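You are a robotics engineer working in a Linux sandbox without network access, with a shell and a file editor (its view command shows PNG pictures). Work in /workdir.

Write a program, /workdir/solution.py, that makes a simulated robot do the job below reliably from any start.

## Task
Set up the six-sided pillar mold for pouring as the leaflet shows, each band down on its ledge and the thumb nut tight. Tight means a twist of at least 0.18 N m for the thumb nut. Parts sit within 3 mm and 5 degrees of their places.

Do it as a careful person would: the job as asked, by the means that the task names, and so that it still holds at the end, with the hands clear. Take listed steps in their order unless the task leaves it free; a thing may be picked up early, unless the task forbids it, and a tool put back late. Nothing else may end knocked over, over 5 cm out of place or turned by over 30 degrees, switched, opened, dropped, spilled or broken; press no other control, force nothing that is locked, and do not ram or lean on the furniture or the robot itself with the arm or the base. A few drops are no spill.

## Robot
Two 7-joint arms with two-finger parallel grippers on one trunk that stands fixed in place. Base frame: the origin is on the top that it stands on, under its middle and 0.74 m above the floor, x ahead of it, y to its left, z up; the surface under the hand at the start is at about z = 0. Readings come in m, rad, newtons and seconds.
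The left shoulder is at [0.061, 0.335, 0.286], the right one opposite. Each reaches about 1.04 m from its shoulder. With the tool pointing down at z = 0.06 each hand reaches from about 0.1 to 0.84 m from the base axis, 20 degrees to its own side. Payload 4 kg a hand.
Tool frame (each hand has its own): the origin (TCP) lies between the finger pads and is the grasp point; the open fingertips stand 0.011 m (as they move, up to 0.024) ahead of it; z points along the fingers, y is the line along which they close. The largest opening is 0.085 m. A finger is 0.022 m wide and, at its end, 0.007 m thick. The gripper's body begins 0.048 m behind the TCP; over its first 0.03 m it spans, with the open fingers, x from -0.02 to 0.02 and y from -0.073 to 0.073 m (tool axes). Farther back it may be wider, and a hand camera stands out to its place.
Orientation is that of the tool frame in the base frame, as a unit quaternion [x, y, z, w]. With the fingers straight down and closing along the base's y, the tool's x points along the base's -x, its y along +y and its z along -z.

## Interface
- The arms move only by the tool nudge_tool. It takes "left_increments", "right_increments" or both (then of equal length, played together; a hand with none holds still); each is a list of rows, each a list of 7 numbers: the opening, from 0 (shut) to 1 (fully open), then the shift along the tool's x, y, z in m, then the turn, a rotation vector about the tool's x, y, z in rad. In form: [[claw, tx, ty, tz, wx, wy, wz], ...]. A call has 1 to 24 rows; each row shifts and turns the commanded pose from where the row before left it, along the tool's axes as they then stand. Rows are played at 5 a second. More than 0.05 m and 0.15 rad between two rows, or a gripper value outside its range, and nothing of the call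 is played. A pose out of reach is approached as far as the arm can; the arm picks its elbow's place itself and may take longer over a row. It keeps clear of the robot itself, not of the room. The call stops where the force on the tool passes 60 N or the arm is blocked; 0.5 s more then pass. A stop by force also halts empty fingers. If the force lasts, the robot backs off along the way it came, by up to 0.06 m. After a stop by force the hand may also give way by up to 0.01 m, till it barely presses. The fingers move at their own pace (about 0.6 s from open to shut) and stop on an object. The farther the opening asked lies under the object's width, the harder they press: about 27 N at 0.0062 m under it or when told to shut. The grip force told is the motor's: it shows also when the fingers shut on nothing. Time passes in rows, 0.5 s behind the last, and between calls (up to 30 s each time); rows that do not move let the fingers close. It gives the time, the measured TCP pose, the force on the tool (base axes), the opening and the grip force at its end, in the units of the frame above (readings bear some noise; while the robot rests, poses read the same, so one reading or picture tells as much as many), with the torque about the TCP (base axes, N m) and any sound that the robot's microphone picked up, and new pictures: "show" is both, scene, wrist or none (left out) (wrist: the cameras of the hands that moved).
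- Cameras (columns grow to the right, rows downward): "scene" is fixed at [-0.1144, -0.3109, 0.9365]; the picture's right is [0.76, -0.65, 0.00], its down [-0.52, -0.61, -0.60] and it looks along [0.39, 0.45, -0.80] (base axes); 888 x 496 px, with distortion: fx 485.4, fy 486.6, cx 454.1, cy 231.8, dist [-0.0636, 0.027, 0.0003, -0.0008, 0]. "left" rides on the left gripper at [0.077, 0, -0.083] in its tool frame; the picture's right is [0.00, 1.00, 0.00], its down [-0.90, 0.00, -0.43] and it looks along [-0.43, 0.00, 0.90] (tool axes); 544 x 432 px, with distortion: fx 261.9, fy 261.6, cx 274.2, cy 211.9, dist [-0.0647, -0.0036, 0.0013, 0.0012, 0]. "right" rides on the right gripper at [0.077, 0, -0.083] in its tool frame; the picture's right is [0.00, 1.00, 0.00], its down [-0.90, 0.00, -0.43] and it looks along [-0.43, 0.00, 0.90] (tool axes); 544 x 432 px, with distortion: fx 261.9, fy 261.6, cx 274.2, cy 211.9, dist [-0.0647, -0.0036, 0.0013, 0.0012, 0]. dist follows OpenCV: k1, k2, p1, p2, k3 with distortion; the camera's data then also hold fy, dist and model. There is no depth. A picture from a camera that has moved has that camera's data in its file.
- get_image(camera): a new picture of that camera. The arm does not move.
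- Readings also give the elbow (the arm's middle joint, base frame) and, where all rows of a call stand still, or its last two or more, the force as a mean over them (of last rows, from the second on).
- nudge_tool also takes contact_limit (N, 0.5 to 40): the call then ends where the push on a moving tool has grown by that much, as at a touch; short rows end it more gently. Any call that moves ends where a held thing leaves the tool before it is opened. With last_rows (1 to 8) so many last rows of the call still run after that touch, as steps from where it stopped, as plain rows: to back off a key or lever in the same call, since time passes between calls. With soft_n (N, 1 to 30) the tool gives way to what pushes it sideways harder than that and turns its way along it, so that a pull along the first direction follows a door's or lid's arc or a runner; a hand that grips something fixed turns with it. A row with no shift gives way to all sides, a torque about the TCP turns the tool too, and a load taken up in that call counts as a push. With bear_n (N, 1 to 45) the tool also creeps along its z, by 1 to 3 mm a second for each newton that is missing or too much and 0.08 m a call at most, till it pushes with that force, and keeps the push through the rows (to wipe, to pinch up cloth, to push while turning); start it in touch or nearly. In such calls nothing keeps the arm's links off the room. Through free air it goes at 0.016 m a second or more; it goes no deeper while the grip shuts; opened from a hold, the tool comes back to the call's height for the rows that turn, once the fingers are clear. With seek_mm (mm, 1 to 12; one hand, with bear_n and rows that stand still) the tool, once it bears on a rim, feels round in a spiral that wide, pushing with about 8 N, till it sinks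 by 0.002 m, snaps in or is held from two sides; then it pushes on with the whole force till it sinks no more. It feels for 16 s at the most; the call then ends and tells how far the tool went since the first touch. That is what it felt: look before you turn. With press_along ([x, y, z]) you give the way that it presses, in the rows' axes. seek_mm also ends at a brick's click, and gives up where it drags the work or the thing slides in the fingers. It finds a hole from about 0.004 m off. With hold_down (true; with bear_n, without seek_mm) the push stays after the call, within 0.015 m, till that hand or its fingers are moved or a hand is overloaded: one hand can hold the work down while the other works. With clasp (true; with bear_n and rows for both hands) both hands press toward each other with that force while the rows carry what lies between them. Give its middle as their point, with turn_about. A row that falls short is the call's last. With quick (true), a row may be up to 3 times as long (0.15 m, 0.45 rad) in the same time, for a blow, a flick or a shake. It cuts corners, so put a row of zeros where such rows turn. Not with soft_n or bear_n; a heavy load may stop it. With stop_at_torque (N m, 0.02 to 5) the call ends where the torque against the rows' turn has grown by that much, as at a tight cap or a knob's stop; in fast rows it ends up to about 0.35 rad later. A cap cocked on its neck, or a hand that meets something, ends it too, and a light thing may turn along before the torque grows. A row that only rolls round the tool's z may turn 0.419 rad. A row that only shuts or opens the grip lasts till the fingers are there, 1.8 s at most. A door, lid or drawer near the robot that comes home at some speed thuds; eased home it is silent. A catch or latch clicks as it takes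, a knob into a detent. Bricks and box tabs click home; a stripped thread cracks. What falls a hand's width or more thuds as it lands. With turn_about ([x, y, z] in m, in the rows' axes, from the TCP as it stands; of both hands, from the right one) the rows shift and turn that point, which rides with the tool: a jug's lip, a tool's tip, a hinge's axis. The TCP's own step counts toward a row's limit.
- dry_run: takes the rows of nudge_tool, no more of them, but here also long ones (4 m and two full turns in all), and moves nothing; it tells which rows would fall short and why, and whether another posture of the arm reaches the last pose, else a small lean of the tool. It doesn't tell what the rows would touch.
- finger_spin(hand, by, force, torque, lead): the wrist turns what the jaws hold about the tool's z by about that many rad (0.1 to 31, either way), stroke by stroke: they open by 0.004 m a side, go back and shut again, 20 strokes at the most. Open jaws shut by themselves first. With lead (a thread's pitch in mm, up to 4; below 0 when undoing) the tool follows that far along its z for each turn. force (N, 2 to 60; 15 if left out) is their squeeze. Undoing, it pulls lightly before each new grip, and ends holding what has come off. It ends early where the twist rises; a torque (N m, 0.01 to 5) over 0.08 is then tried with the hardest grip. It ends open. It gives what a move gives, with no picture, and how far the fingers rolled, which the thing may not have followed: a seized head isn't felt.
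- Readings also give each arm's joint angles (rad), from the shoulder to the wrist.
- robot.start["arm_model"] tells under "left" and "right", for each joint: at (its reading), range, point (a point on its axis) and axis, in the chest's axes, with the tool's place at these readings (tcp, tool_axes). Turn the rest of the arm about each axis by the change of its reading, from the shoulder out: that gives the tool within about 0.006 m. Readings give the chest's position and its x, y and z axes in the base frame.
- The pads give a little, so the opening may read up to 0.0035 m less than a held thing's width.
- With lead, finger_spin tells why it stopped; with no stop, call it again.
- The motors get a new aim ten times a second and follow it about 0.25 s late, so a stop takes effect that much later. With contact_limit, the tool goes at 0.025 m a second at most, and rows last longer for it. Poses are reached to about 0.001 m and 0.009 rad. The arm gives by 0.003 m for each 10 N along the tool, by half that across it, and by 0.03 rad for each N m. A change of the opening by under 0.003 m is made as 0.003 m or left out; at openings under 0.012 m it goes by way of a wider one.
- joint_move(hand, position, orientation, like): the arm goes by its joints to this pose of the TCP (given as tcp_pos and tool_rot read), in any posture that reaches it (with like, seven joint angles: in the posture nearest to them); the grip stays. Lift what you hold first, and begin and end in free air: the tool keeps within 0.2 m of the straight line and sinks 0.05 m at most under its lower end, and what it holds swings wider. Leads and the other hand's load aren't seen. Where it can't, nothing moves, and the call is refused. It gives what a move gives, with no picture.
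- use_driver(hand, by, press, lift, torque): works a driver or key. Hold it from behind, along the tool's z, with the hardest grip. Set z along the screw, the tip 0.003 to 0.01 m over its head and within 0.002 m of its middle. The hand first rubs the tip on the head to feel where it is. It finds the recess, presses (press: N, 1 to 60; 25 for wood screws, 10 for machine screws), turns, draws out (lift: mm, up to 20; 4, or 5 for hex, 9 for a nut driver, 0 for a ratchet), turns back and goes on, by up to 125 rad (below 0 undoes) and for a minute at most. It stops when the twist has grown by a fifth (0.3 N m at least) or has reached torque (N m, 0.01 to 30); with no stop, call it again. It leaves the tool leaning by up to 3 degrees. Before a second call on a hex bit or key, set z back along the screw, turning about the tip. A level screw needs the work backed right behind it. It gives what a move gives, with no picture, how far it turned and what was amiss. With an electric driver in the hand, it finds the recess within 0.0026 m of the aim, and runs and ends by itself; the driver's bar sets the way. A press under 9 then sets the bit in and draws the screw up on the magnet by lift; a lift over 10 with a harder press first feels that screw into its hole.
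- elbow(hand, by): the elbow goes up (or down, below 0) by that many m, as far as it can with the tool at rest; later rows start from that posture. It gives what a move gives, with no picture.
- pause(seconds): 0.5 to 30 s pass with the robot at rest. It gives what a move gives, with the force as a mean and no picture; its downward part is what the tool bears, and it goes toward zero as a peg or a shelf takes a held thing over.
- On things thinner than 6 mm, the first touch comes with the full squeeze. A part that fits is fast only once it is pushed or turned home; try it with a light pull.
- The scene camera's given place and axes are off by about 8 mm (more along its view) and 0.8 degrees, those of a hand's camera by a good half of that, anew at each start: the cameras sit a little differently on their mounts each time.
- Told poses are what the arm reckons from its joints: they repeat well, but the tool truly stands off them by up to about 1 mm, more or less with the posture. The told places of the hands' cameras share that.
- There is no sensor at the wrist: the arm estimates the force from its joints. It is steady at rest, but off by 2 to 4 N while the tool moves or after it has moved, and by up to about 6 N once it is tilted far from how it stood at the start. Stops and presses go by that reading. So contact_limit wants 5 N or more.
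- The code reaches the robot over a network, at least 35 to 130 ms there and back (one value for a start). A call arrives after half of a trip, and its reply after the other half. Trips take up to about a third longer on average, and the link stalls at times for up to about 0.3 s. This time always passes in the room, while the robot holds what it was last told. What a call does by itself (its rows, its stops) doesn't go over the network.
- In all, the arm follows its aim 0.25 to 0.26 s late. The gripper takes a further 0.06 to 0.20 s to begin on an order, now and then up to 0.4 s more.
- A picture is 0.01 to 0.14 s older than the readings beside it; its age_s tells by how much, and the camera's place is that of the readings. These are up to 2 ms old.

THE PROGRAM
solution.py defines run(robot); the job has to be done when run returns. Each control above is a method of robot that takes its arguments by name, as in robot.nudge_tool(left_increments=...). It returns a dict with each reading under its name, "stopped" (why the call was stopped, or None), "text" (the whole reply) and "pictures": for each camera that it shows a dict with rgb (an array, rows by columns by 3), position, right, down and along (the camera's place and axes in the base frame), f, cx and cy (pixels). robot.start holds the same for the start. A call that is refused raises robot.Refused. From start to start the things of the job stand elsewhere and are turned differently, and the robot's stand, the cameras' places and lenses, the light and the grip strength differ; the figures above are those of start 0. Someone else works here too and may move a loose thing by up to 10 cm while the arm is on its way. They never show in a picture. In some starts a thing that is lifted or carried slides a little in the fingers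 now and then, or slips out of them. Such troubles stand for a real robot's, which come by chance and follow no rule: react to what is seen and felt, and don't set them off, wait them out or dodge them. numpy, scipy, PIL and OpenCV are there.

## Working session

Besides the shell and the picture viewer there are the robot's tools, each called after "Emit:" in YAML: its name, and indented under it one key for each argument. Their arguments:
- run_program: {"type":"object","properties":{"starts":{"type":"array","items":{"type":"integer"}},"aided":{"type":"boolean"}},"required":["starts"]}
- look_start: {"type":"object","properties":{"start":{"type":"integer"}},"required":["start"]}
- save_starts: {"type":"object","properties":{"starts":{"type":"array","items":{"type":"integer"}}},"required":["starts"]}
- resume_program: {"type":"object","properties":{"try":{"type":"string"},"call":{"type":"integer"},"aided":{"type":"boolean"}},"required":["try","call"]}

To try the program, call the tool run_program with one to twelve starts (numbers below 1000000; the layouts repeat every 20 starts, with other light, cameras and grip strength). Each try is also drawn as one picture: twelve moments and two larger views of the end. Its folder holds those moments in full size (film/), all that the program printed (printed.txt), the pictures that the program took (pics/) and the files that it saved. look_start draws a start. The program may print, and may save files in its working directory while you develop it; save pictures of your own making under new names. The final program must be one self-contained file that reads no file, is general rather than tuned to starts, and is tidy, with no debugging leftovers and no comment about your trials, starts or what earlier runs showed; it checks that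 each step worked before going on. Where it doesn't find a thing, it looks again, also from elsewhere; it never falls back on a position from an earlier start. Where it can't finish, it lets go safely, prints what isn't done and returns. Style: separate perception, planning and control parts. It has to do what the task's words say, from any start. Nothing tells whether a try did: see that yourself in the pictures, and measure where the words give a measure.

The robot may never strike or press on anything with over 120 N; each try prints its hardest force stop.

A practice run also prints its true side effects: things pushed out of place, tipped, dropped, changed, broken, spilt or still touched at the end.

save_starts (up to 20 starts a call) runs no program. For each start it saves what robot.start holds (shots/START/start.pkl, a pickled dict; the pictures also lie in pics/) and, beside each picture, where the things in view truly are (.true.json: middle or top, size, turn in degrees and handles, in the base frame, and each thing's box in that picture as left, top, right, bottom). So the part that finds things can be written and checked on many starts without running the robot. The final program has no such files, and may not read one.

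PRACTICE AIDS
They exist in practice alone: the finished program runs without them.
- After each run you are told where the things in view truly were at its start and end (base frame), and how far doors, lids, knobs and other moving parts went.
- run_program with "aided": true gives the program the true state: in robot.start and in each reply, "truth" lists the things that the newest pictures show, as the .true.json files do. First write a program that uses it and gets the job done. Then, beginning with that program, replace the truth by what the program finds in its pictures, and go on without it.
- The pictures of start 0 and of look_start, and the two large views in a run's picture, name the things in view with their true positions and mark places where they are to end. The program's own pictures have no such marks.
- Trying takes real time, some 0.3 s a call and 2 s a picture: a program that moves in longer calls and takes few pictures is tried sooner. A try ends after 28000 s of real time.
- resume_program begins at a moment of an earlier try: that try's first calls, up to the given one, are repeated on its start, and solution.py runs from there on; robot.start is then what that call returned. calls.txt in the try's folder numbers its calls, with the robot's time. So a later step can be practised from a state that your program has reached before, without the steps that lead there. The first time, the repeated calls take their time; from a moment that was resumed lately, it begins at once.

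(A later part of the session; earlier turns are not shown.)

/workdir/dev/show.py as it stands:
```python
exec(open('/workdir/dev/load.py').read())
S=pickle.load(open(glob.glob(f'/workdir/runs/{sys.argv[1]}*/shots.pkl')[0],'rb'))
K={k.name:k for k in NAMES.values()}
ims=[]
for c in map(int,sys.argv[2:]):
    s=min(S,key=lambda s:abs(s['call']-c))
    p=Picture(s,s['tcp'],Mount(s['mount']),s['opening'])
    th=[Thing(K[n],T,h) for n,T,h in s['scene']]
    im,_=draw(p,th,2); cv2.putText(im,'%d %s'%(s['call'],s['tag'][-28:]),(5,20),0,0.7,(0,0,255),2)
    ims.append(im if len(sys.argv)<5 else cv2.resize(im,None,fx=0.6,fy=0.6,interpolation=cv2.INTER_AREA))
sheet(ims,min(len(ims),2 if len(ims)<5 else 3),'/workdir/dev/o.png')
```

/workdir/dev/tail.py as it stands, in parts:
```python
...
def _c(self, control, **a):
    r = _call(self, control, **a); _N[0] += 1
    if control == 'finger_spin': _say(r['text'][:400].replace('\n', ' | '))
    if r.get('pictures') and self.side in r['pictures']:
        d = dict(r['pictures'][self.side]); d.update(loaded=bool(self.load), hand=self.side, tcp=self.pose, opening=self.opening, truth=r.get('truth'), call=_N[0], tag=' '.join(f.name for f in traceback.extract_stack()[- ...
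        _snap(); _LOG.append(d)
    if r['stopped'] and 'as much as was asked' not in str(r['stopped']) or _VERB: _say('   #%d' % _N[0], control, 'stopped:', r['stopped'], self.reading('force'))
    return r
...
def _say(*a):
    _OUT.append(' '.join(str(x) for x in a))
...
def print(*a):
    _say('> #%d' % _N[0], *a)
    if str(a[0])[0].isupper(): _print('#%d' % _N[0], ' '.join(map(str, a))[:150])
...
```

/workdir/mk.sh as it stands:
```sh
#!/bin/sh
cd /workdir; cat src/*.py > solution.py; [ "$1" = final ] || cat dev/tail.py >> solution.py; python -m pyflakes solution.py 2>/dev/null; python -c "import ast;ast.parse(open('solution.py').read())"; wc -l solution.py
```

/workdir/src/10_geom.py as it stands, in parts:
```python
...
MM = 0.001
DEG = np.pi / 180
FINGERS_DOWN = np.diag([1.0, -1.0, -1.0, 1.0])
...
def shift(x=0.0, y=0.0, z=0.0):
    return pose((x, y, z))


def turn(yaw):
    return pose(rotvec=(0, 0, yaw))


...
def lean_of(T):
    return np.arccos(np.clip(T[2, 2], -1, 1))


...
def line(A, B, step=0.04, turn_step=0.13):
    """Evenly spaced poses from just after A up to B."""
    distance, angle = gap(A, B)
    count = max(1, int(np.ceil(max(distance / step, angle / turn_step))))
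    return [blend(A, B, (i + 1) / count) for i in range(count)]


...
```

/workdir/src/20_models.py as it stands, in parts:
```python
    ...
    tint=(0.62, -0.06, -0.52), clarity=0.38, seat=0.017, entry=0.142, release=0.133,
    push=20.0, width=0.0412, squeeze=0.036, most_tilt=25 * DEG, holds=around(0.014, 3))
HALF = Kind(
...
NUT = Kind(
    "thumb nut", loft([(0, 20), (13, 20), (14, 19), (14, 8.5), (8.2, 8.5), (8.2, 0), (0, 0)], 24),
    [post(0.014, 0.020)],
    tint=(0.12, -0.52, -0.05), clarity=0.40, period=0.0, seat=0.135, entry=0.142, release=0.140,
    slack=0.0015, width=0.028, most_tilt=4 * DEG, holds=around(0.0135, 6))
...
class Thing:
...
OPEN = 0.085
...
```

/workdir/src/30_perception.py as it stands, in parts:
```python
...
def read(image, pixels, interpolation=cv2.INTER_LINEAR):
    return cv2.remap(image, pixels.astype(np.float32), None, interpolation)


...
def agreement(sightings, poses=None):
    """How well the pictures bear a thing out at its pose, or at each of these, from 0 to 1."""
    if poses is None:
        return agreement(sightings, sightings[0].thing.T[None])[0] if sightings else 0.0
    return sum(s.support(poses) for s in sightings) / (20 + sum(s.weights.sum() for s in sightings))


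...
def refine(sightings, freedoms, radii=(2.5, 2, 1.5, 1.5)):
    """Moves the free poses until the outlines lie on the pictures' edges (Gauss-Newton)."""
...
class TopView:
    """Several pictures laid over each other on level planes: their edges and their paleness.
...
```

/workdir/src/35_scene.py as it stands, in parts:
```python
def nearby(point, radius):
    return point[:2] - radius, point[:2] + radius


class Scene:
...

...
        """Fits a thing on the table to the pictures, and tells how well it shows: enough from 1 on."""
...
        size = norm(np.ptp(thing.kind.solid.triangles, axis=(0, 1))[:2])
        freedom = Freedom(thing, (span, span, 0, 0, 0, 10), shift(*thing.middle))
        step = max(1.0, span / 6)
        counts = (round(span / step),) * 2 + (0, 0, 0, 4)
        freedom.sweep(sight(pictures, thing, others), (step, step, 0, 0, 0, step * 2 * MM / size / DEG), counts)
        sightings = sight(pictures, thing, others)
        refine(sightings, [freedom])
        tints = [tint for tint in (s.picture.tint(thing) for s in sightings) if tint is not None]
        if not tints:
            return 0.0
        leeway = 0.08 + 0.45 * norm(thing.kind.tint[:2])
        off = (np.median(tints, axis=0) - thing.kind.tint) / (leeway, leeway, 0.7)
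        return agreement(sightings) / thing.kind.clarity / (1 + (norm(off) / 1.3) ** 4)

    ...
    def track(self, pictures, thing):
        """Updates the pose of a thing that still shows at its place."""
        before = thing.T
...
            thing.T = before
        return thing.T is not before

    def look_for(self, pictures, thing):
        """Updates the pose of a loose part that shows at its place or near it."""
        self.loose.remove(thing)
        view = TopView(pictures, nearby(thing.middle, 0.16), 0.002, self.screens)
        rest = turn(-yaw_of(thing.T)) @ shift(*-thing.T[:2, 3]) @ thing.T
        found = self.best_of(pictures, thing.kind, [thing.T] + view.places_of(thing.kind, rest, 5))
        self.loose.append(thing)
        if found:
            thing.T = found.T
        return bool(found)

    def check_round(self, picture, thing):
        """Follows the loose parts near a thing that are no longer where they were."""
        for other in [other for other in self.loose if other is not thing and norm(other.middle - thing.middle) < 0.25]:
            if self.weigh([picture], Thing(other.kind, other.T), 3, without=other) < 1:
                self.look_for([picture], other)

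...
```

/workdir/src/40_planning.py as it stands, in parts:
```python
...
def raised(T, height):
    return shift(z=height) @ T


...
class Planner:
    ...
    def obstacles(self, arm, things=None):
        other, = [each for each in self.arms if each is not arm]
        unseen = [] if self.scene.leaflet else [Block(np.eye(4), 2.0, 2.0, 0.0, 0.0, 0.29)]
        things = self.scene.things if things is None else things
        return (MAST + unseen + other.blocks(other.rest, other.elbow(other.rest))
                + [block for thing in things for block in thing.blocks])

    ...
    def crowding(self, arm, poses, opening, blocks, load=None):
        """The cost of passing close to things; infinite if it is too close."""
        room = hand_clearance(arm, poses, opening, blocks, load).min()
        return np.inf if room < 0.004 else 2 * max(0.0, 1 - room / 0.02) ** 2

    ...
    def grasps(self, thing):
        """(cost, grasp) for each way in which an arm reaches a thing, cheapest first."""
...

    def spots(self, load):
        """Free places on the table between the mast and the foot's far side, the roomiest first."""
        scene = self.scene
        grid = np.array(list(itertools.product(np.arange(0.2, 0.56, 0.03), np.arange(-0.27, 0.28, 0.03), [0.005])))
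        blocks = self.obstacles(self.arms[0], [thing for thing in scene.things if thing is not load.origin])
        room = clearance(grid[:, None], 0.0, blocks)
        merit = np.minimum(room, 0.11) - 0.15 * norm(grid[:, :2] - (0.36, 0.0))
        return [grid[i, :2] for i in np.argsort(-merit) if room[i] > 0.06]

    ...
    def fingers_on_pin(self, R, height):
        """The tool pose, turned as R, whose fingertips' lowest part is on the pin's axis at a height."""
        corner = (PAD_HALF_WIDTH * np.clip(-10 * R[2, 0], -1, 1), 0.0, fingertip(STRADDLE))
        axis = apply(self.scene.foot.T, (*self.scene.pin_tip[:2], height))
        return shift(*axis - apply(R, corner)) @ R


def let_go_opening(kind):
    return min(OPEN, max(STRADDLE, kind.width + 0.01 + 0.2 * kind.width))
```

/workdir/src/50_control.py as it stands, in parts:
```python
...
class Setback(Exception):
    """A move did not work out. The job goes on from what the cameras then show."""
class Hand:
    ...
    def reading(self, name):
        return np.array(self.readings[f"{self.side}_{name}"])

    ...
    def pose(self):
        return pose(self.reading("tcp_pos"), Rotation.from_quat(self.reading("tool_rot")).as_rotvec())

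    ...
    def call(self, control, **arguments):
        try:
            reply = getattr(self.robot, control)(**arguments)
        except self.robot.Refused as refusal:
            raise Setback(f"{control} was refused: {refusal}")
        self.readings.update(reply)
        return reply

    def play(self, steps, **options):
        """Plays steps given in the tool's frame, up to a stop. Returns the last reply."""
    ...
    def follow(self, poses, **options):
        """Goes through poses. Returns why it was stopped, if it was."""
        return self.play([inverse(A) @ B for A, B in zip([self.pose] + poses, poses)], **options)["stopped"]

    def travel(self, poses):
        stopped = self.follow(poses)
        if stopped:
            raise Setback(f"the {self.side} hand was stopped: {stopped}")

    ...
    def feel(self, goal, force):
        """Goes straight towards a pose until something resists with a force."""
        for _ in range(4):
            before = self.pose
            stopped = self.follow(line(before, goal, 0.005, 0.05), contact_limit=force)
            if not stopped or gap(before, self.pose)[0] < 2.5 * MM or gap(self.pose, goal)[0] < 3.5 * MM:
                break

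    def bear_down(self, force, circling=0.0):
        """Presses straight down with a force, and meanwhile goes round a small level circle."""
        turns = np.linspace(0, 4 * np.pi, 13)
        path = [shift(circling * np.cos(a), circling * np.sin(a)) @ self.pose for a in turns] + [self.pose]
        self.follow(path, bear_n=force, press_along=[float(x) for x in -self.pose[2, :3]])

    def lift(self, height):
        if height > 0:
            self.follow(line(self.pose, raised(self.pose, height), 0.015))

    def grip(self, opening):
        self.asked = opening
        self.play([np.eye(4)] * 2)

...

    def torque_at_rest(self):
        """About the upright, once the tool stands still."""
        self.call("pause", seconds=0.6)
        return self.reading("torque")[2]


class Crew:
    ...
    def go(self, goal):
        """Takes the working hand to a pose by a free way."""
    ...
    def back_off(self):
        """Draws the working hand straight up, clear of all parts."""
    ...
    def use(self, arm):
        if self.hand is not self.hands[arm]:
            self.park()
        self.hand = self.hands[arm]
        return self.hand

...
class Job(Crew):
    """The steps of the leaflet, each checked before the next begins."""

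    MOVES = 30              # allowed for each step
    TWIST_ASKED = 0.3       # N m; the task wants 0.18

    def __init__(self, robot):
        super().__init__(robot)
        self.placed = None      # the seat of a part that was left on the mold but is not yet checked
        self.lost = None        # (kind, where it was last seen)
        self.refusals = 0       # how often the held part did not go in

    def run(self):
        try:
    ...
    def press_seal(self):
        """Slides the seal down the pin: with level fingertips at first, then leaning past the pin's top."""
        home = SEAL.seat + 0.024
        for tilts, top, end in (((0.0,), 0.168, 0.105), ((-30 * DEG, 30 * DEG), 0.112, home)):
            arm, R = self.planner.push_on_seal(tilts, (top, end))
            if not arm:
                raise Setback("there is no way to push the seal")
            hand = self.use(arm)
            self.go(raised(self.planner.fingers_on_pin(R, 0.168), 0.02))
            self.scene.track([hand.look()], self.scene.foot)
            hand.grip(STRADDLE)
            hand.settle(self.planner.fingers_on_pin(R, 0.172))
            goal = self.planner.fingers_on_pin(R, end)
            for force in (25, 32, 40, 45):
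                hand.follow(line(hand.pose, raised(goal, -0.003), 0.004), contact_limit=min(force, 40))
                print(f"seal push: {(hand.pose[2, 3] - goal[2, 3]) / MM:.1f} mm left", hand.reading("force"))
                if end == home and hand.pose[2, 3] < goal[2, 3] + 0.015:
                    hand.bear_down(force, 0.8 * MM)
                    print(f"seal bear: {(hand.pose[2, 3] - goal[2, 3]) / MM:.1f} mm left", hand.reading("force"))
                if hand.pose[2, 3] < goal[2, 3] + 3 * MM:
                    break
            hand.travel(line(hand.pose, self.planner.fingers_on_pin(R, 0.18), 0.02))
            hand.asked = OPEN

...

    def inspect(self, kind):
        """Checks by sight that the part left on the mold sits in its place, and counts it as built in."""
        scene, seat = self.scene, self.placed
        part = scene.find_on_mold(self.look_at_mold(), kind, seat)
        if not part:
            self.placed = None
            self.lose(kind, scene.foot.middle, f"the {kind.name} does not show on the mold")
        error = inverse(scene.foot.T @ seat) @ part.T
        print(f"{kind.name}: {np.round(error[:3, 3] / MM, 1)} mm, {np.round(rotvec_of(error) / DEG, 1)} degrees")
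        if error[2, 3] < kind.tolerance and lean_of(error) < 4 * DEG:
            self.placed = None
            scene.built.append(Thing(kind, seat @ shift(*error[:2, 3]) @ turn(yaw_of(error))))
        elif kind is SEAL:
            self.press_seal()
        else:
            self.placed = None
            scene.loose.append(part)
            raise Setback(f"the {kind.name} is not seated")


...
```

View /workdir/runs/019_start124/film.png

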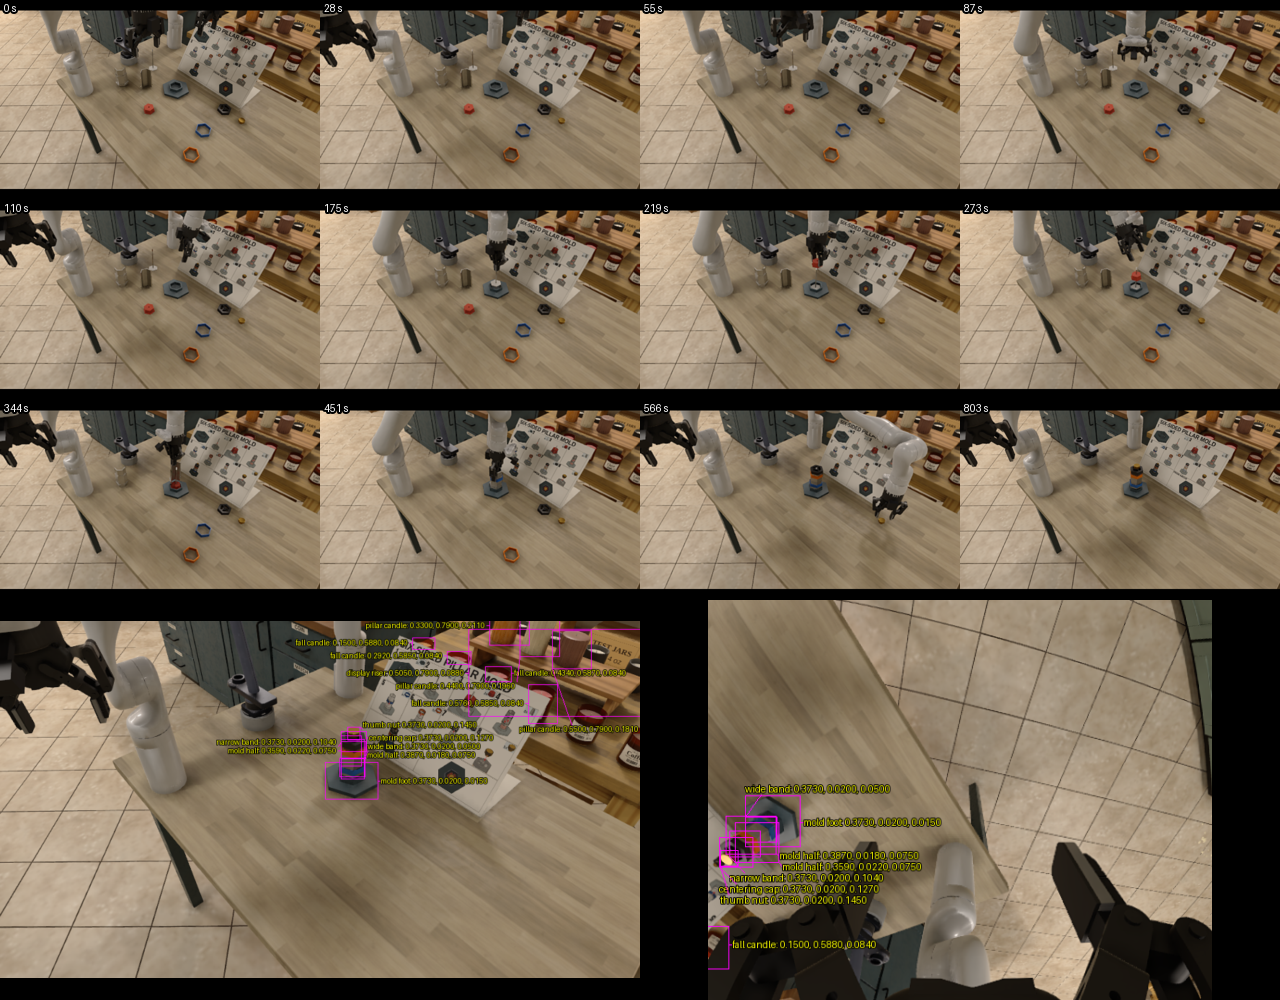

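```bash
cd /workdir && grep -E "#(25[4-9]|26[0-3]) " runs/019_start122/log.txt | cut -c1-150; grep -E "#(31[2-9]|35[0-9]) " runs/019_start123/log.txt | cut -c1-150; for n in 122 123 124; do grep -A6 "load seal" runs/019_start$n/log.txt | grep feel | tail -2; done; python dev/show.py 019_start123 313 315; cp dev/o.png dev/o1.png; python dev/show.py 019_start122 255 257; python -c "
import cv2,numpy as np
cv2.imwrite('/workdir/dev/o.png',cv2.resize(np.vstack([cv2.imread('/workdir/dev/o1.png'),cv2.imread('/workdir/dev/o.png')]),None,fx=.6,fy=.6,interpolation=cv2.INTER_AREA))"
```

```text
   #257 track narrow band False [111.7 -28.2] 23.9 agr 0.79
> #257 Setback: the narrow band does not show between the fingers.
   #262 track narrow band True [110.7 -28.2] 23.9 agr 0.83
   #262 track narrow band True [110.8 -28.1] 23.9 agr 0.85
   #315 track thumb nut False [ 266.7 -171. ] 0.7 agr 0.77
> #315 Setback: the thumb nut does not show between the fingers.
   #350 track thumb nut True [ 266.1 -170.8] -3.4 agr 0.81
   #350 track thumb nut True [ 266.2 -170.8] -6.0 agr 0.86
   #353 feel left [-0.6  0.4  0. ] F [1.9 3.  1. ]
   #359 load thumb nut True agr 0.79 open 0.0271 drift [0. 0. 0.] [0. 0. 0.]
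   #108 feel left [-0.3  0.1 -0.1] F [-2.9  1.4  2.3]
   #114 feel left [0.4 0.5 6.7] F [-3.   0.1 13.4]
   #109 feel left [-0.2  0.2 -0.3] F [ 0.  -0.4  0.4]
   #115 feel left [ 0.7 -0.2  3. ] F [-2.5 -0.1  7.7]
   #121 feel left [-0.4  0.4  0.3] F [-1.1  0.3  0.2]
   #127 feel left [0.3 0.4 4.3] F [-0.9 -3.2  7. ]
```

View /workdir/dev/o.png

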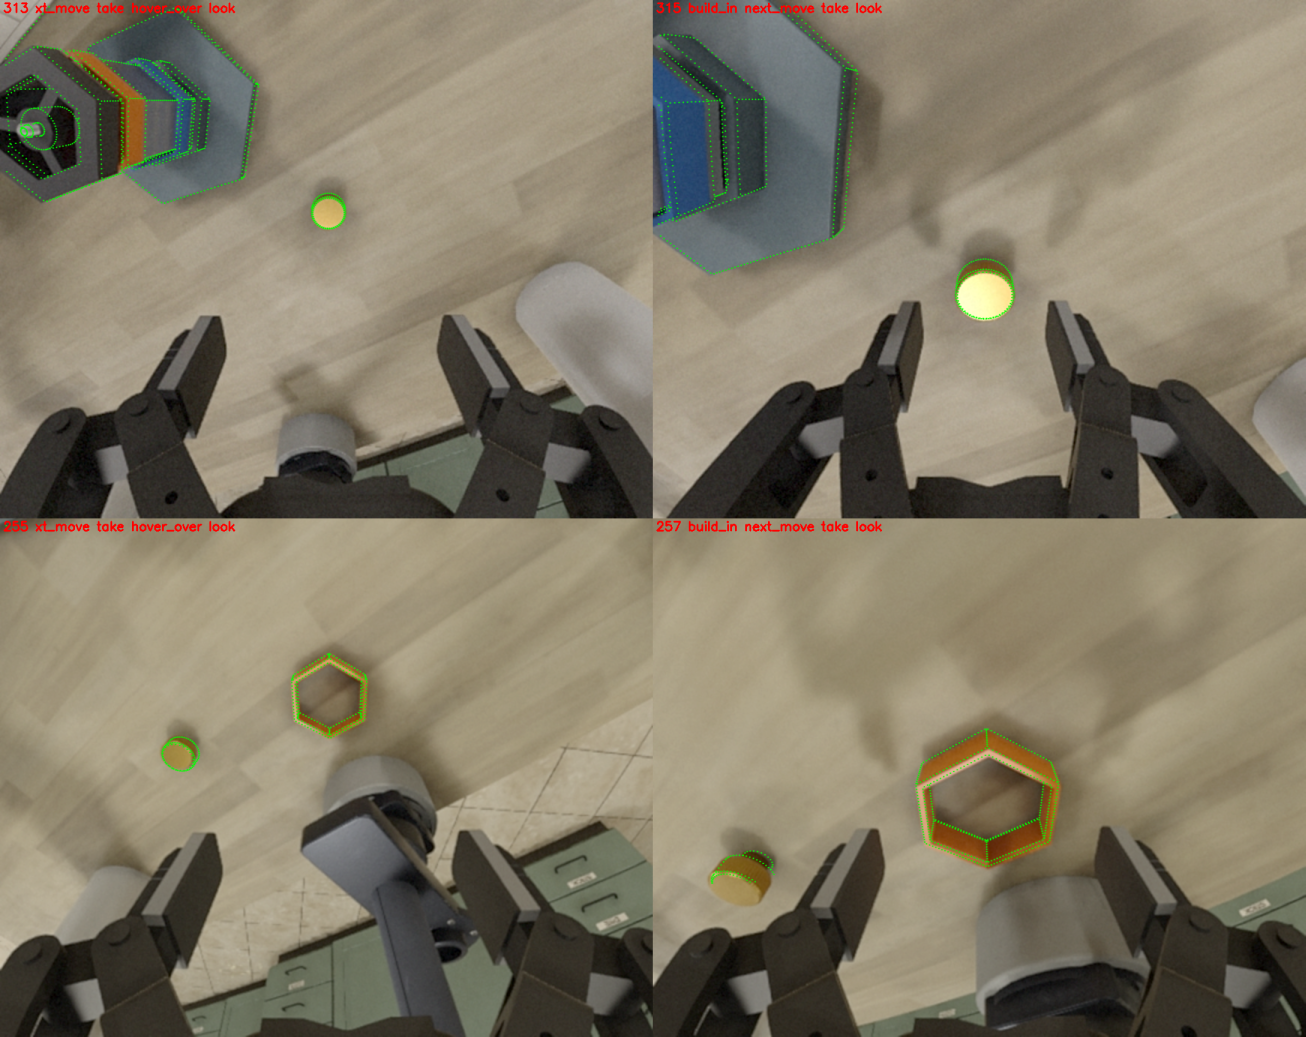

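```bash
cd /workdir && sed -n 344,352p runs/019_start122/calls.txt | cut -c1-200; cat > solution.py <<'E'
import numpy as np
def run(robot):
    S='right'
    def tq():
        r=robot.pause(seconds=0.6); return r[S+'_torque'][2]
    def roll(a,op,n=2,**k):
        r=robot.nudge_tool(**{S+'_increments':[[op,0,0,0,0,0,a/n]]*n},**k); return r
    def yaw():
        r=robot.get_image(camera=S); return [(t['name'][:9],t['yaw']) for t in r['truth'] if t['name'] in('thumb nut','mold foot','centering cap')]
    r=robot.pause(seconds=0.6)
    print([k for k in r], r[S+'_joint angles'], yaw())
    op=0.041/0.085
    out=[]
    for a in (-0.2,-0.2,-0.2,0.1,0.1,0.1,0.1,0.1,0.1,-0.6):
        r=roll(a,op); out.append((a,r[S+'_torque'][2],tq()))
    print('free',out)
    roll(0,0.0); print('grip',tq(),yaw())
    for i in range(10):
        r=roll(0.1,0.0); print(i,r[S+'_torque'][2],tq(),r[S+'_finger_force'],r[S+'_joint angles'][6],r[S+'_force'],r.get('sound'),yaw() if i%2 else '')
    roll(0,op); print('open',tq(),yaw())
    print(r['text'][-200:])
E
```

```text
344 571.9 s nudge_tool
345 572.7 s nudge_tool
346 573.5 s nudge_tool
347 574.5 s nudge_tool
348 639.3 s finger_spin
349 698.5 s finger_spin
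350 751.8 s finger_spin
351 753.0 s pause
352 754.2 s nudge_tool
```

Emit:
resume_program:
  try: "019_start122"
  call: 350
  aided: true

```text
start 122: the program ran to its end; ended at 802 s after 53 calls; force stops 0; side effects: none; picture: runs/020_start122/film.png
truly, at the start (base frame, m): mold foot middle [0.393, 0.024, 0.015], turned -71.0 degrees; wick pin middle [0.404, 0.206, 0.064], turned 93.0 degrees; mold seal middle [0.313, 0.289, 0.012], turned -161.0 degrees; mold half middle [0.262, 0.11, 0.055], turned 84.0 degrees; mold half middle [0.334, 0.446, 0.055], turned 71.0 degrees; wide band middle [0.246, -0.013, 0.008], turned 2.0 degrees; narrow band middle [0.111, -0.028, 0.008], turned -36.0 degrees; centering cap middle [0.474, -0.166, 0.008], turned 177.0 degrees; thumb nut middle [0.151, 0.102, 0.01], turned 83.0 degrees; leaflet middle [0.613, 0.158, 0.133], turned -93.0 degrees
truly, at the end (base frame, m): mold foot middle [0.393, 0.024, 0.015], turned -72.0 degrees; wick pin middle [0.393, 0.024, 0.078], turned -14.0 degrees; mold seal middle [0.393, 0.024, 0.029], turned -134.0 degrees; mold half middle [0.38, 0.02, 0.075], turned 108.0 degrees; mold half middle [0.407, 0.028, 0.075], turned -72.0 degrees; wide band middle [0.393, 0.024, 0.05], turned 108.0 degrees; narrow band middle [0.393, 0.024, 0.104], turned -12.0 degrees; centering cap middle [0.393, 0.024, 0.127], turned 168.0 degrees; thumb nut middle [0.393, 0.024, 0.145], turned -42.0 degrees; leaflet middle [0.613, 0.158, 0.133], turned -93.0 degrees
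['stopped', 'text', 'time_s', 'left_tcp_pos', 'left_tool_rot', 'left_force', 'left_mean force', 'left_torque', 'left_opening', 'left_finger_force', 'left_joint angles', 'left_elbow', 'right_tcp_pos', 'right_tool_rot', 'right_force', 'right_mean force', 'right_torque', 'right_opening', 'right_finger_force', 'right_joint angles', 'right_elbow', 'chest position', 'chest axes', 'truth', 'pictures'] [1.227, 0.604, 0.653, 1.607, -0.4, 1.066, -2.176] [('mold foot', -72.0), ('centering', 170.0), ('thumb nut', -22.0)]
free [(-0.2, 0.04, 0.04), (-0.2, 0.08, 0.08), (-0.2, 0.18, 0.18), (0.1, 0.2, 0.19), (0.1, 0.13, 0.13), (0.1, 0.13, 0.11), (0.1, 0.13, 0.13), (0.1, 0.01, -0.01), (0.1, 0.13, 0.13), (-0.6, 0.17, 0.18)]
grip 0.16 [('mold foot', -72.0), ('centering', 170.0), ('thumb nut', -22.0)]
0 0.42 0.35 27.6 -1.923 [-0.6, 0.3, 0.8] None 
1 0.63 0.48 27.8 -2.009 [-2.8, 0.5, 1.3] None [('mold foot', -72.0), ('centering', 168.0), ('thumb nut', -28.0)]
2 0.66 0.53 28.4 -2.091 [-2.3, 3.6, -0.1] None 
3 0.64 0.47 27.6 -2.176 [0.1, 2.3, 0.8] None [('mold foot', -72.0), ('centering', 168.0), ('thumb nut', -37.0)]
4 0.55 0.43 27.6 -2.264 [-3.3, 1.0, 1.8] None 
5 0.58 0.48 27.6 -2.353 [-2.4, 1.8, -1.2] None [('mold foot', -72.0), ('centering', 168.0), ('thumb nut', -40.0)]
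6 0.28 0.2 28.1 -2.438 [-2.8, 2.7, 0.8] None 
7 0.28 0.24 27.7 -2.525 [-0.1, 1.4, -0.7] None [('mold foot', -72.0), ('centering', 168.0), ('thumb nut', -41.0)]
8 0.3 0.26 27.9 -2.608 [-0.7, 2.5, 1.2] None 
9 0.41 0.25 28.7 -2.691 [-2.7, 2.7, 1.0] None [('mold foot', -72.0), ('centering', 168.0), ('thumb nut', -42.0)]
open -0.01 [('mold foot', -72.0), ('centering', 168.0), ('thumb nut', -42.0)]
ow: [0.1721, -0.1318, 0.6399]
right joints allow a turn about the tool's z of: [1.047, -6.283]
chest position: [-0.0001, 0.0002, 0.2858]
chest axes: [[1.0, 0.0, 0.0], [0.0, 1.0, 0.0], [0.0, 0.0, 1.0]]
```

```bash
cd /workdir && python - <<'E'
s=open('/workdir/src/35_scene.py').read()
s=s.replace('''    def weigh(self, pictures, thing, span=4.0, without=None):
        """Fits a thing on the table to the pictures, and tells how well it shows: enough from 1 on."""
        others = [other for other in self.others(thing) if other is not without]
''','''    def fit(self, pictures, thing, span):
        """Fits a thing on the table to the pictures, moving it by up to span (mm). Returns its sightings."""
        others = self.others(thing)
''')
s=s.replace('''        refine(sightings, [freedom])
        tints =''','''        refine(sightings, [freedom])
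        return sightings

    def weigh(self, pictures, thing, span):
        """Fits a thing, and tells how well its outline and its colour show: enough from 1 on."""
        sightings = self.fit(pictures, thing, span)
        tints =''')
s=s.replace('''        """Updates the pose of a thing that still shows at its place."""
        before = thing.T
        if self.weigh(pictures, thing, 6) < 1:
''','''        """Updates the pose of a thing whose outline still shows at its place."""
        before = thing.T
        if agreement(self.fit(pictures, thing, 6)) < 1.15 * thing.kind.clarity:
''')
s=s.replace('''        self.loose.remove(thing)
        view = TopView(pictures, nearby(thing.middle, 0.16), 0.002, self.screens)
''','''        if self.still_there(pictures, thing, 1.5):
            return self.track(pictures, thing)
        self.loose.remove(thing)
        view = TopView(pictures, nearby(thing.middle, 0.16), 0.002, self.screens)
''')
s=s.replace('''    def look_for(self''','''    def still_there(self, pictures, thing, margin):
        """Whether a thing's outline shows at its place, by a margin over the least that would do."""
        before = thing.T
        merit = agreement(self.fit(pictures, thing, 3))
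        thing.T = before
        return merit >= margin * thing.kind.clarity

    def look_for(self''')
s=s.replace("if self.weigh([picture], Thing(other.kind, other.T), 3, without=other) < 1:","if not self.still_there([picture], other, 1.0):")
open('/workdir/src/35_scene.py','w').write(s)

s=open('/workdir/src/20_models.py').read()
s=s.replace("push=20.0,","push=25.0,")
open('/workdir/src/20_models.py','w').write(s)

s=open('/workdir/src/50_control.py').read()
a=s.index("            for force in (25, 32, 40, 45):"); b=s.index("    def inspect(")
s=s[:a]+'''            for force, circling in ((25, 0.0012), (25, 0.0018), (32, 0.0022), (40, 0.0022), (45, 0.0015)):
                hand.follow(line(hand.pose, raised(goal, -0.003), 0.004), contact_limit=min(force, 40))
                print(f"seal push: {(hand.pose[2, 3] - goal[2, 3]) / MM:.1f} mm left", hand.reading("force"))
                if end == home and hand.pose[2, 3] < goal[2, 3] + 0.015:
                    hand.bear_down(force, circling)
                    print(f"seal bear: {(hand.pose[2, 3] - goal[2, 3]) / MM:.1f} mm left", hand.reading("force"))
                if hand.pose[2, 3] < goal[2, 3] + (0.002 if end == home else 0.006):
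                    break
            hand.lift(0.012)
            hand.travel(line(hand.pose, self.planner.fingers_on_pin(R, 0.18), 0.02))
            hand.asked = OPEN

    def tighten(self):
        """Runs the nut between the fingers down, and measures the twist that it then takes."""
        hand = self.hand
        for _ in range(6):
            reply = hand.call("finger_spin", hand=hand.side, by=31, force=15, torque=self.TWIST_ASKED, lead=0.8)
            print("spin", reply["stopped"], hand.pose[2, 3], hand.opening)
            if reply["stopped"]:
                break
        hand.grip(let_go_opening(NUT))
        free = np.mean([hand.torque_after_roll(-0.11) for _ in range(6)])
        hand.grip(NUT.squeeze)
        twists = []
        while len(twists) < 8 and self.twist < self.TWIST_SURE:
            twists.append(hand.torque_after_roll(0.08) - free)
            self.twist = np.sum(twists[-3:]) / 3
        print(f"Twist on the nut: {self.twist:.2f} N m.", free, np.array(twists))

    def tighten_anew(self, nut):
        """Takes hold of the nut where it sits on the pin, and tightens it."""
        grasp = self.planner.grasp_to_turn(nut)
        if not grasp:
            raise Setback("there is no way to reach the thumb nut")
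        hand = self.use(grasp.arm)
        self.go(grasp.near)
        hand.grip(grasp.opening)
        hand.feel(grasp.pick, 10)
        self.tighten()
        hand.grip(grasp.opening)
        self.back_off()

'''+s[b:]
s=s.replace('''    def torque_at_rest(self):
        """About the upright, once the tool stands still."""
''','''    def torque_after_roll(self, angle):
        """Rolls the tool, and tells the torque about the upright once it stands still."""
        self.play([turn(angle / 2)] * 2)
''')
s=s.replace('''    TWIST_ASKED = 0.3       # N m; the task wants 0.18
''','''    TWIST_ASKED = 0.30      # N m, of the wrist's own stop
    TWIST_SURE = 0.25       # measured; this leaves room for the sensor's scatter
    TWIST_NEEDED = 0.18
''')
s=s.replace('''        self.refusals = 0       # how often the held part did not go in
''','''        self.refusals = 0       # how often the held part did not go in
        self.twist = 0.0        # the last that the nut was measured to take
''')
s=s.replace('''        if error[2, 3] < kind.tolerance and lean_of(error) < 4 * DEG:
            self.placed = None
''','''        upright = lean_of(error) < 4 * DEG
        if kind is NUT and upright and (self.twist < self.TWIST_NEEDED or error[2, 3] >= kind.tolerance):
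            self.twist = 0.0
            self.tighten_anew(part)
        elif upright and error[2, 3] < kind.tolerance:
            self.placed = None
''')
open('/workdir/src/50_control.py','w').write(s)
s=open('/workdir/src/40_planning.py').read()
s=s.replace('''    def spots(self, load):''','''    def grasp_to_turn(self, nut):
        """The easiest upright grasp of the nut on the mold, or None."""
        others = self.scene.screens + self.scene.loose
        upright = [grasp for _, grasp in self.grasps(Thing(NUT, shift(*nut.T[:3, 3])))
                   if lean_of(grasp.pick @ FINGERS_DOWN) < DEG]
        return next((grasp for grasp in upright
                     if self.crowding(grasp.arm, [grasp.pick], OPEN, self.obstacles(grasp.arm, others)) < np.inf), None)

    def spots(self, load):''')
open('/workdir/src/40_planning.py','w').write(s)
s=open('/workdir/dev/tail.py').read()
s=s.replace("""    if control == 'finger_spin': _say(r['text'][:400].replace('\\n', ' | '))
""","""    for ln in r['text'].split('\\n'):
        if 'sound' in ln.lower() or 'heard' in ln.lower(): _say('   #%d SOUND' % _N[0], ln[:120])
""")
open('/workdir/dev/tail.py','w').write(s)
E
./mk.sh
```

```text
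1825 solution.py
```

Emit:
run_program:
  starts: [120,121,125,126,127,128,129,130]
  aided: true

```text
start 120: the program ran to its end; ended at 772 s after 390 calls; force stops 0; side effects: none; picture: runs/021_start120/film.png
truly, at the start (base frame, m): mold foot middle [0.355, 0.058, 0.015], turned -83.0 degrees; wick pin middle [0.26, 0.389, 0.064], turned -117.0 degrees; mold seal middle [0.364, 0.416, 0.012], turned -113.0 degrees; mold half middle [0.145, 0.212, 0.055], turned -168.0 degrees; mold half middle [0.332, 0.236, 0.055], turned 65.0 degrees; wide band middle [0.161, 0.138, 0.008], turned 0.0 degrees; narrow band middle [0.239, -0.21, 0.008], turned -7.0 degrees; centering cap middle [0.37, -0.274, 0.008], turned -147.0 degrees; thumb nut middle [0.191, 0.053, 0.01], turned -136.0 degrees; leaflet middle [0.591, 0.079, 0.133], turned -99.0 degrees
truly, at the end (base frame, m): mold foot middle [0.355, 0.058, 0.015], turned -83.0 degrees; wick pin middle [0.355, 0.057, 0.078], turned 155.0 degrees; mold half middle [0.35, 0.045, 0.075], turned 156.0 degrees; mold half middle [0.361, 0.071, 0.075], turned -24.0 degrees; wide band middle [0.355, 0.058, 0.05], turned 36.0 degrees; narrow band middle [0.355, 0.058, 0.104], turned -24.0 degrees; centering cap middle [0.355, 0.058, 0.127], turned -85.0 degrees; thumb nut middle [0.355, 0.057, 0.145], turned 113.0 degrees
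#383 Twist on the nut: 0.22 N m. 0.009999999999999997 [0.07 0.27 0.2  0.21 0.21 0.25 0.22 0.18]
#390 The mold is set up.

start 121: the program ran to its end; ended at 984 s after 495 calls; force stops 0; side effects: none; picture: runs/021_start121/film.png
truly, at the start (base frame, m): mold foot middle [0.243, 0.049, 0.015], turned -91.0 degrees; wick pin middle [0.383, -0.029, 0.064], turned -15.0 degrees; mold seal middle [0.053, 0.129, 0.012], turned -61.0 degrees; mold half middle [0.248, 0.209, 0.055], turned 72.0 degrees; mold half middle [0.37, 0.198, 0.055], turned -52.0 degrees; wide band middle [0.119, -0.216, 0.008], turned 29.0 degrees; narrow band middle [0.108, -0.052, 0.008], turned -166.0 degrees; centering cap middle [0.4, -0.131, 0.008], turned -27.0 degrees; thumb nut middle [0.331, -0.267, 0.01], turned 137.0 degrees; leaflet middle [0.564, 0.052, 0.133], turned -87.0 degrees
truly, at the end (base frame, m): mold foot middle [0.243, 0.049, 0.015], turned -92.0 degrees; wick pin middle [0.243, 0.049, 0.078], turned -94.0 degrees; mold half middle [0.235, 0.037, 0.075], turned 147.0 degrees; mold half middle [0.25, 0.06, 0.075], turned -33.0 degrees; wide band middle [0.243, 0.049, 0.05], turned -92.0 degrees; narrow band middle [0.242, 0.049, 0.104], turned -152.0 degrees; centering cap middle [0.242, 0.048, 0.127], turned -33.0 degrees; thumb nut middle [0.243, 0.049, 0.145], turned 46.0 degrees
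#144 Setback: there is no way to take the mold half.
#405 Twist on the nut: 0.15 N m. 0.01 [ 0.06 -0.02 -0.01  0.13  0.17  0.24  0.07  0.15]
#446 Twist on the nut: 0.07 N m. -0.02 [-0.05  0.12  0.22  0.2   0.25  0.14  0.    0.08]
#486 Twist on the nut: 0.24 N m. -0.03166666666666667 [0.142 0.162 0.182 0.152 0.102 0.152 0.322 0.262]
#495 The mold is set up.

start 125: the program ran to its end; ended at 834 s after 407 calls; force stops 0; side effects: none; picture: runs/021_start125/film.png
truly, at the start (base frame, m): mold foot middle [0.176, -0.157, 0.015], turned 30.0 degrees; wick pin middle [0.453, -0.04, 0.064], turned 71.0 degrees; mold seal middle [0.343, 0.035, 0.012], turned -110.0 degrees; mold half middle [0.438, -0.186, 0.055], turned -19.0 degrees; mold half middle [0.285, 0.133, 0.055], turned -31.0 degrees; wide band middle [0.675, 0.06, 0.008], turned 132.0 degrees; narrow band middle [0.558, 0.03, 0.008], turned -21.0 degrees; centering cap middle [0.558, -0.123, 0.008], turned 50.0 degrees; thumb nut middle [0.784, -0.09, 0.01], turned 16.0 degrees; leaflet middle [0.535, 0.276, 0.133], turned 0.0 degrees
truly, at the end (base frame, m): mold foot middle [0.176, -0.157, 0.015], turned 30.0 degrees; wick pin middle [0.176, -0.157, 0.078], turned 147.0 degrees; mold half middle [0.168, -0.169, 0.075], turned 149.0 degrees; mold half middle [0.183, -0.145, 0.075], turned -31.0 degrees; wide band middle [0.176, -0.157, 0.05], turned 29.0 degrees; narrow band middle [0.176, -0.157, 0.104], turned -92.0 degrees; centering cap middle [0.176, -0.157, 0.127], turned 28.0 degrees; thumb nut middle [0.176, -0.157, 0.145], turned 24.0 degrees; pillar candle middle [0.33, 0.79, 0.211], turned 114.0 degrees; fall candle middle [0.292, 0.585, 0.084],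 turned 9.0 degrees; pillar candle middle [0.44, 0.79, 0.196], turned -50.0 degrees; fall candle middle [0.15, 0.588, 0.084], turned -8.0 degrees; pillar candle middle [0.55, 0.79, 0.181], turned -130.0 degrees; display riser middle [0.505, 0.79, 0.088], turned 0.0 degrees
#398 Twist on the nut: 0.29 N m. 0.008333333333333333 [0.072 0.152 0.152 0.362 0.362]
#407 The mold is set up.

start 126: the program ran to its end; ended at 789 s after 405 calls; force stops 0; side effects: none; picture: runs/021_start126/film.png
truly, at the start (base frame, m): mold foot middle [0.548, -0.172, 0.015], turned -54.0 degrees; wick pin middle [0.346, -0.17, 0.064], turned 143.0 degrees; mold seal middle [0.376, 0.087, 0.012], turned -176.0 degrees; mold half middle [0.264, 0.015, 0.055], turned -33.0 degrees; mold half middle [0.273, 0.097, 0.055], turned 173.0 degrees; wide band middle [0.541, 0.081, 0.008], turned -167.0 degrees; narrow band middle [0.687, -0.01, 0.008], turned -118.0 degrees; centering cap middle [0.373, 0.003, 0.008], turned 108.0 degrees; thumb nut middle [0.687, -0.172, 0.01], turned 132.0 degrees; leaflet middle [0.495, 0.265, 0.133], turned -1.0 degrees
truly, at the end (base frame, m): mold foot middle [0.548, -0.172, 0.015], turned -54.0 degrees; wick pin middle [0.548, -0.172, 0.078], turned 123.0 degrees; mold seal middle [0.548, -0.172, 0.029], turned 124.0 degrees; mold half middle [0.56, -0.164, 0.075], turned -55.0 degrees; mold half middle [0.536, -0.18, 0.075], turned 125.0 degrees; wide band middle [0.548, -0.172, 0.05], turned -55.0 degrees; narrow band middle [0.548, -0.172, 0.104], turned -175.0 degrees; centering cap middle [0.548, -0.172, 0.127], turned 125.0 degrees; thumb nut middle [0.548, -0.172, 0.145], turned -27.0 degrees; pillar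 candle middle [0.33, 0.79, 0.211], turned 114.0 degrees; fall candle middle [0.292, 0.585, 0.084], turned 9.0 degrees; fall candle middle [0.434, 0.587, 0.084], turned -6.0 degrees; pillar candle middle [0.44, 0.79, 0.196], turned -50.0 degrees; fall candle middle [0.15, 0.588, 0.084], turned -8.0 degrees; fall candle middle [0.576, 0.585, 0.084], turned 0.0 degrees; pillar candle middle [0.55, 0.79, 0.181], turned -130.0 degrees
#368 Twist on the nut: 0.14 N m. 0.20833333333333334 [ 0.002  0.062 -0.088  0.172  0.112  0.192  0.152  0.062]
#398 Twist on the nut: 0.27 N m. 0.15 [0.05 0.28 0.47]
#405 The mold is set up.

start 127: the program ran to its end; ended at 809 s after 406 calls; force stops 0; side effects: none; picture: runs/021_start127/film.png
truly, at the start (base frame, m): mold foot middle [0.199, 0.222, 0.015], turned -172.0 degrees; wick pin middle [0.292, 0.341, 0.064], turned -88.0 degrees; mold seal middle [0.275, 0.485, 0.012], turned -97.0 degrees; mold half middle [0.385, 0.275, 0.055], turned 105.0 degrees; mold half middle [0.463, 0.332, 0.055], turned -43.0 degrees; wide band middle [0.26, 0.03, 0.008], turned 172.0 degrees; narrow band middle [0.185, -0.059, 0.008], turned -170.0 degrees; centering cap middle [0.391, 0.171, 0.008], turned -157.0 degrees; thumb nut middle [0.384, -0.11, 0.01], turned -136.0 degrees; leaflet middle [0.573, 0.059, 0.133], turned -92.0 degrees
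truly, at the end (base frame, m): mold foot middle [0.199, 0.222, 0.015], turned -172.0 degrees; mold half middle [0.201, 0.207, 0.075], turned -173.0 degrees; mold half middle [0.198, 0.236, 0.075], turned 7.0 degrees; wide band middle [0.2, 0.222, 0.05], turned -173.0 degrees; narrow band middle [0.199, 0.222, 0.104], turned 127.0 degrees; centering cap middle [0.199, 0.222, 0.127], turned -173.0 degrees; thumb nut middle [0.199, 0.221, 0.145], turned -106.0 degrees
#399 Twist on the nut: 0.31 N m. 0.015000000000000001 [ 0.195 -0.015  0.295  0.345  0.305]
#406 The mold is set up.

start 128: the program ran to its end; ended at 843 s after 405 calls; force stops 0; side effects: none; picture: runs/021_start128/film.png
truly, at the start (base frame, m): mold foot middle [0.244, -0.095, 0.015], turned 86.0 degrees; wick pin middle [0.065, 0.139, 0.064], turned -151.0 degrees; mold seal middle [0.108, 0.036, 0.012], turned 154.0 degrees; mold half middle [0.338, 0.053, 0.055], turned -164.0 degrees; mold half middle [0.249, 0.062, 0.055], turned 107.0 degrees; wide band middle [0.179, -0.37, 0.008], turned -143.0 degrees; narrow band middle [0.184, -0.258, 0.008], turned 175.0 degrees; centering cap middle [0.301, -0.387, 0.008], turned -50.0 degrees; leaflet middle [0.5, -0.099, 0.133], turned -91.0 degrees; fall candle middle [0.837, -0.034, 0.084], turned -96.0 degrees; fall candle middle [0.835, 0.108, 0.084], turned -81.0 degrees; fall candle middle [0.835, -0.176, 0.084], turned -90.0 degrees; fall candle middle [0.826, -0.46, 0.084], turned -86.0 degrees; fall candle middle [0.838, 0.25, 0.084], turned -98.0 degrees
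truly, at the end (base frame, m): mold foot middle [0.245, -0.095, 0.015], turned 86.0 degrees; mold half middle [0.25, -0.108, 0.075], turned -156.0 degrees; mold half middle [0.239, -0.082, 0.075], turned 24.0 degrees; wide band middle [0.245, -0.095, 0.05], turned -96.0 degrees; narrow band middle [0.245, -0.095, 0.104], turned -156.0 degrees; centering cap middle [0.244, -0.095, 0.127], turned 24.0 degrees; thumb nut middle [0.244, -0.095, 0.145], turned 38.0 degrees
#268 Setback: the left hand has no free way.
#398 Twist on the nut: 0.18 N m. -0.008333333333333335 [0.138 0.148 0.208 0.188 0.148 0.278 0.118 0.148]
#405 The mold is set up.

start 129: the program ran to its end; ended at 2364 s after 1072 calls; force stops 0; side effects: none; picture: runs/021_start129/film.png
truly, at the start (base frame, m): mold foot middle [0.361, -0.003, 0.015], turned 15.0 degrees; wick pin middle [0.212, 0.071, 0.064], turned 43.0 degrees; mold seal middle [0.226, -0.041, 0.012], turned 86.0 degrees; mold half middle [0.187, 0.169, 0.055], turned -139.0 degrees; mold half middle [0.456, 0.238, 0.055], turned 7.0 degrees; wide band middle [0.257, -0.374, 0.008], turned -112.0 degrees; narrow band middle [0.238, -0.211, 0.008], turned -119.0 degrees; centering cap middle [0.398, -0.364, 0.008], turned 24.0 degrees; thumb nut middle [0.36, -0.226, 0.01], turned 44.0 degrees; leaflet middle [0.607, -0.077, 0.133], turned -96.0 degrees
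truly, at the end (base frame, m): mold foot middle [0.361, -0.003, 0.015], turned 15.0 degrees; wick pin middle [0.362, -0.003, 0.078], turned -105.0 degrees; mold seal middle [0.362, -0.003, 0.029], turned 74.0 degrees; mold half middle [0.352, -0.013, 0.075], turned 134.0 degrees; mold half middle [0.5, 0.009, 0.013], turned 177.0 degrees; wide band middle [0.257, -0.374, 0.008], turned -112.0 degrees; narrow band middle [0.238, -0.211, 0.008], turned -119.0 degrees; centering cap middle [0.398, -0.364, 0.008], turned 24.0 degrees; thumb nut middle [0.36, -0.226, 0.01], turned 44.0 degrees
#157 Setback: the left hand was stopped: stopped in row 11 (left hand): the held thing left the tool; the commanded pose is now the measured one.
#158 Setback: the mold half is not in the hand.
#294 Setback: there is no way to take the mold half.
#419 Setback: there is no way to take the mold half.
#669 Setback: there is no way to take the mold half.
#1070 Giving up: the mold half could not be built in.
#1072 Not done: mold half, wide band, narrow band, centering cap, thumb nut

start 130: the program ran to its end; ended at 766 s after 364 calls; force stops 0; side effects: none; picture: runs/021_start130/film.png
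truly, at the start (base frame, m): mold foot middle [0.19, -0.077, 0.015], turned -85.0 degrees; wick pin middle [0.436, 0.091, 0.064], turned 94.0 degrees; mold seal middle [0.181, 0.15, 0.012], turned 29.0 degrees; mold half middle [0.322, 0.216, 0.055], turned -110.0 degrees; mold half middle [0.208, 0.294, 0.055], turned 118.0 degrees; wide band middle [0.343, -0.415, 0.008], turned 113.0 degrees; narrow band middle [0.404, -0.233, 0.008], turned 44.0 degrees; centering cap middle [0.423, -0.069, 0.008], turned 110.0 degrees; thumb nut middle [0.305, 0.059, 0.01], turned -69.0 degrees; leaflet middle [0.607, -0.003, 0.133], turned -94.0 degrees
truly, at the end (base frame, m): mold foot middle [0.19, -0.077, 0.015], turned -85.0 degrees; wick pin middle [0.19, -0.077, 0.078], turned -28.0 degrees; mold half middle [0.197, -0.064, 0.075], turned -27.0 degrees; mold half middle [0.184, -0.09, 0.075], turned 153.0 degrees; wide band middle [0.19, -0.077, 0.05], turned 154.0 degrees; narrow band middle [0.19, -0.077, 0.104], turned 33.0 degrees; centering cap middle [0.19, -0.077, 0.127], turned 154.0 degrees; thumb nut middle [0.19, -0.077, 0.145], turned -84.0 degrees
#356 Twist on the nut: 0.26 N m. 0.10333333333333333 [0.007 0.177 0.277 0.327]
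#364 The mold is set up.
```

```bash
cd /workdir; grep -E "spin" runs/021_start121/log.txt | cut -c1-130; cat > solution.py <<'E'
import numpy as np
def run(robot):
    r=robot.pause(seconds=0.6)
    S='right' if r['right_tcp_pos'][2]<0.2 else 'left'
    def tq():
        r=robot.pause(seconds=0.6); return r[S+'_torque'][2]
    def roll(a,op,n=2,**k):
        r=robot.nudge_tool(**{S+'_increments':[[op,0,0,0,0,0,a/n]]*n},**k); return r
    def yaw():
        r=robot.get_image(camera=S); return [(t['name'][:9],t['yaw']) for t in r['truth'] if t['name'] in('thumb nut','mold foot')]
    op=0.041/0.085
    print(yaw(), r[S+'_tcp_pos'])
    for rep in range(2):
        back=[roll(-0.12,op)[S+'_torque'][2] for i in range(8)]
        fwd=[roll(0.12,op)[S+'_torque'][2] for i in range(8)]
        roll(-0.96,op,8)
        print('back %.3f+-%.3f fwd %.3f+-%.3f'%(np.mean(back),np.std(back),np.mean(fwd),np.std(fwd)))
        r=roll(0,0.0); A=[];B=[]
        for i in range(8):
            r=roll(0.12,0.0); A.append(r[S+'_torque'][2]); B.append(tq())
        print('now',A,'later',B,r[S+'_finger_force'],r[S+'_opening'],yaw())
        roll(0,op)
E
```

```text
> #373 spin None 0.1662 0.0412
> #374 spin None 0.1642 0.0412
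   #375 finger_spin stopped: the twist at the wrist rose to the torque asked for [-0.7  2.4 -1. ]
> #375 spin the twist at the wrist rose to the torque asked for 0.1648 0.0412
   #416 finger_spin stopped: the twist at the wrist rose to the torque asked for [-0.5  2.2 -0.5]
> #416 spin the twist at the wrist rose to the torque asked for 0.1658 0.0412
   #456 finger_spin stopped: the twist at the wrist rose to the torque asked for [1.6 1.  0.2]
> #456 spin the twist at the wrist rose to the torque asked for 0.1652 0.042
```

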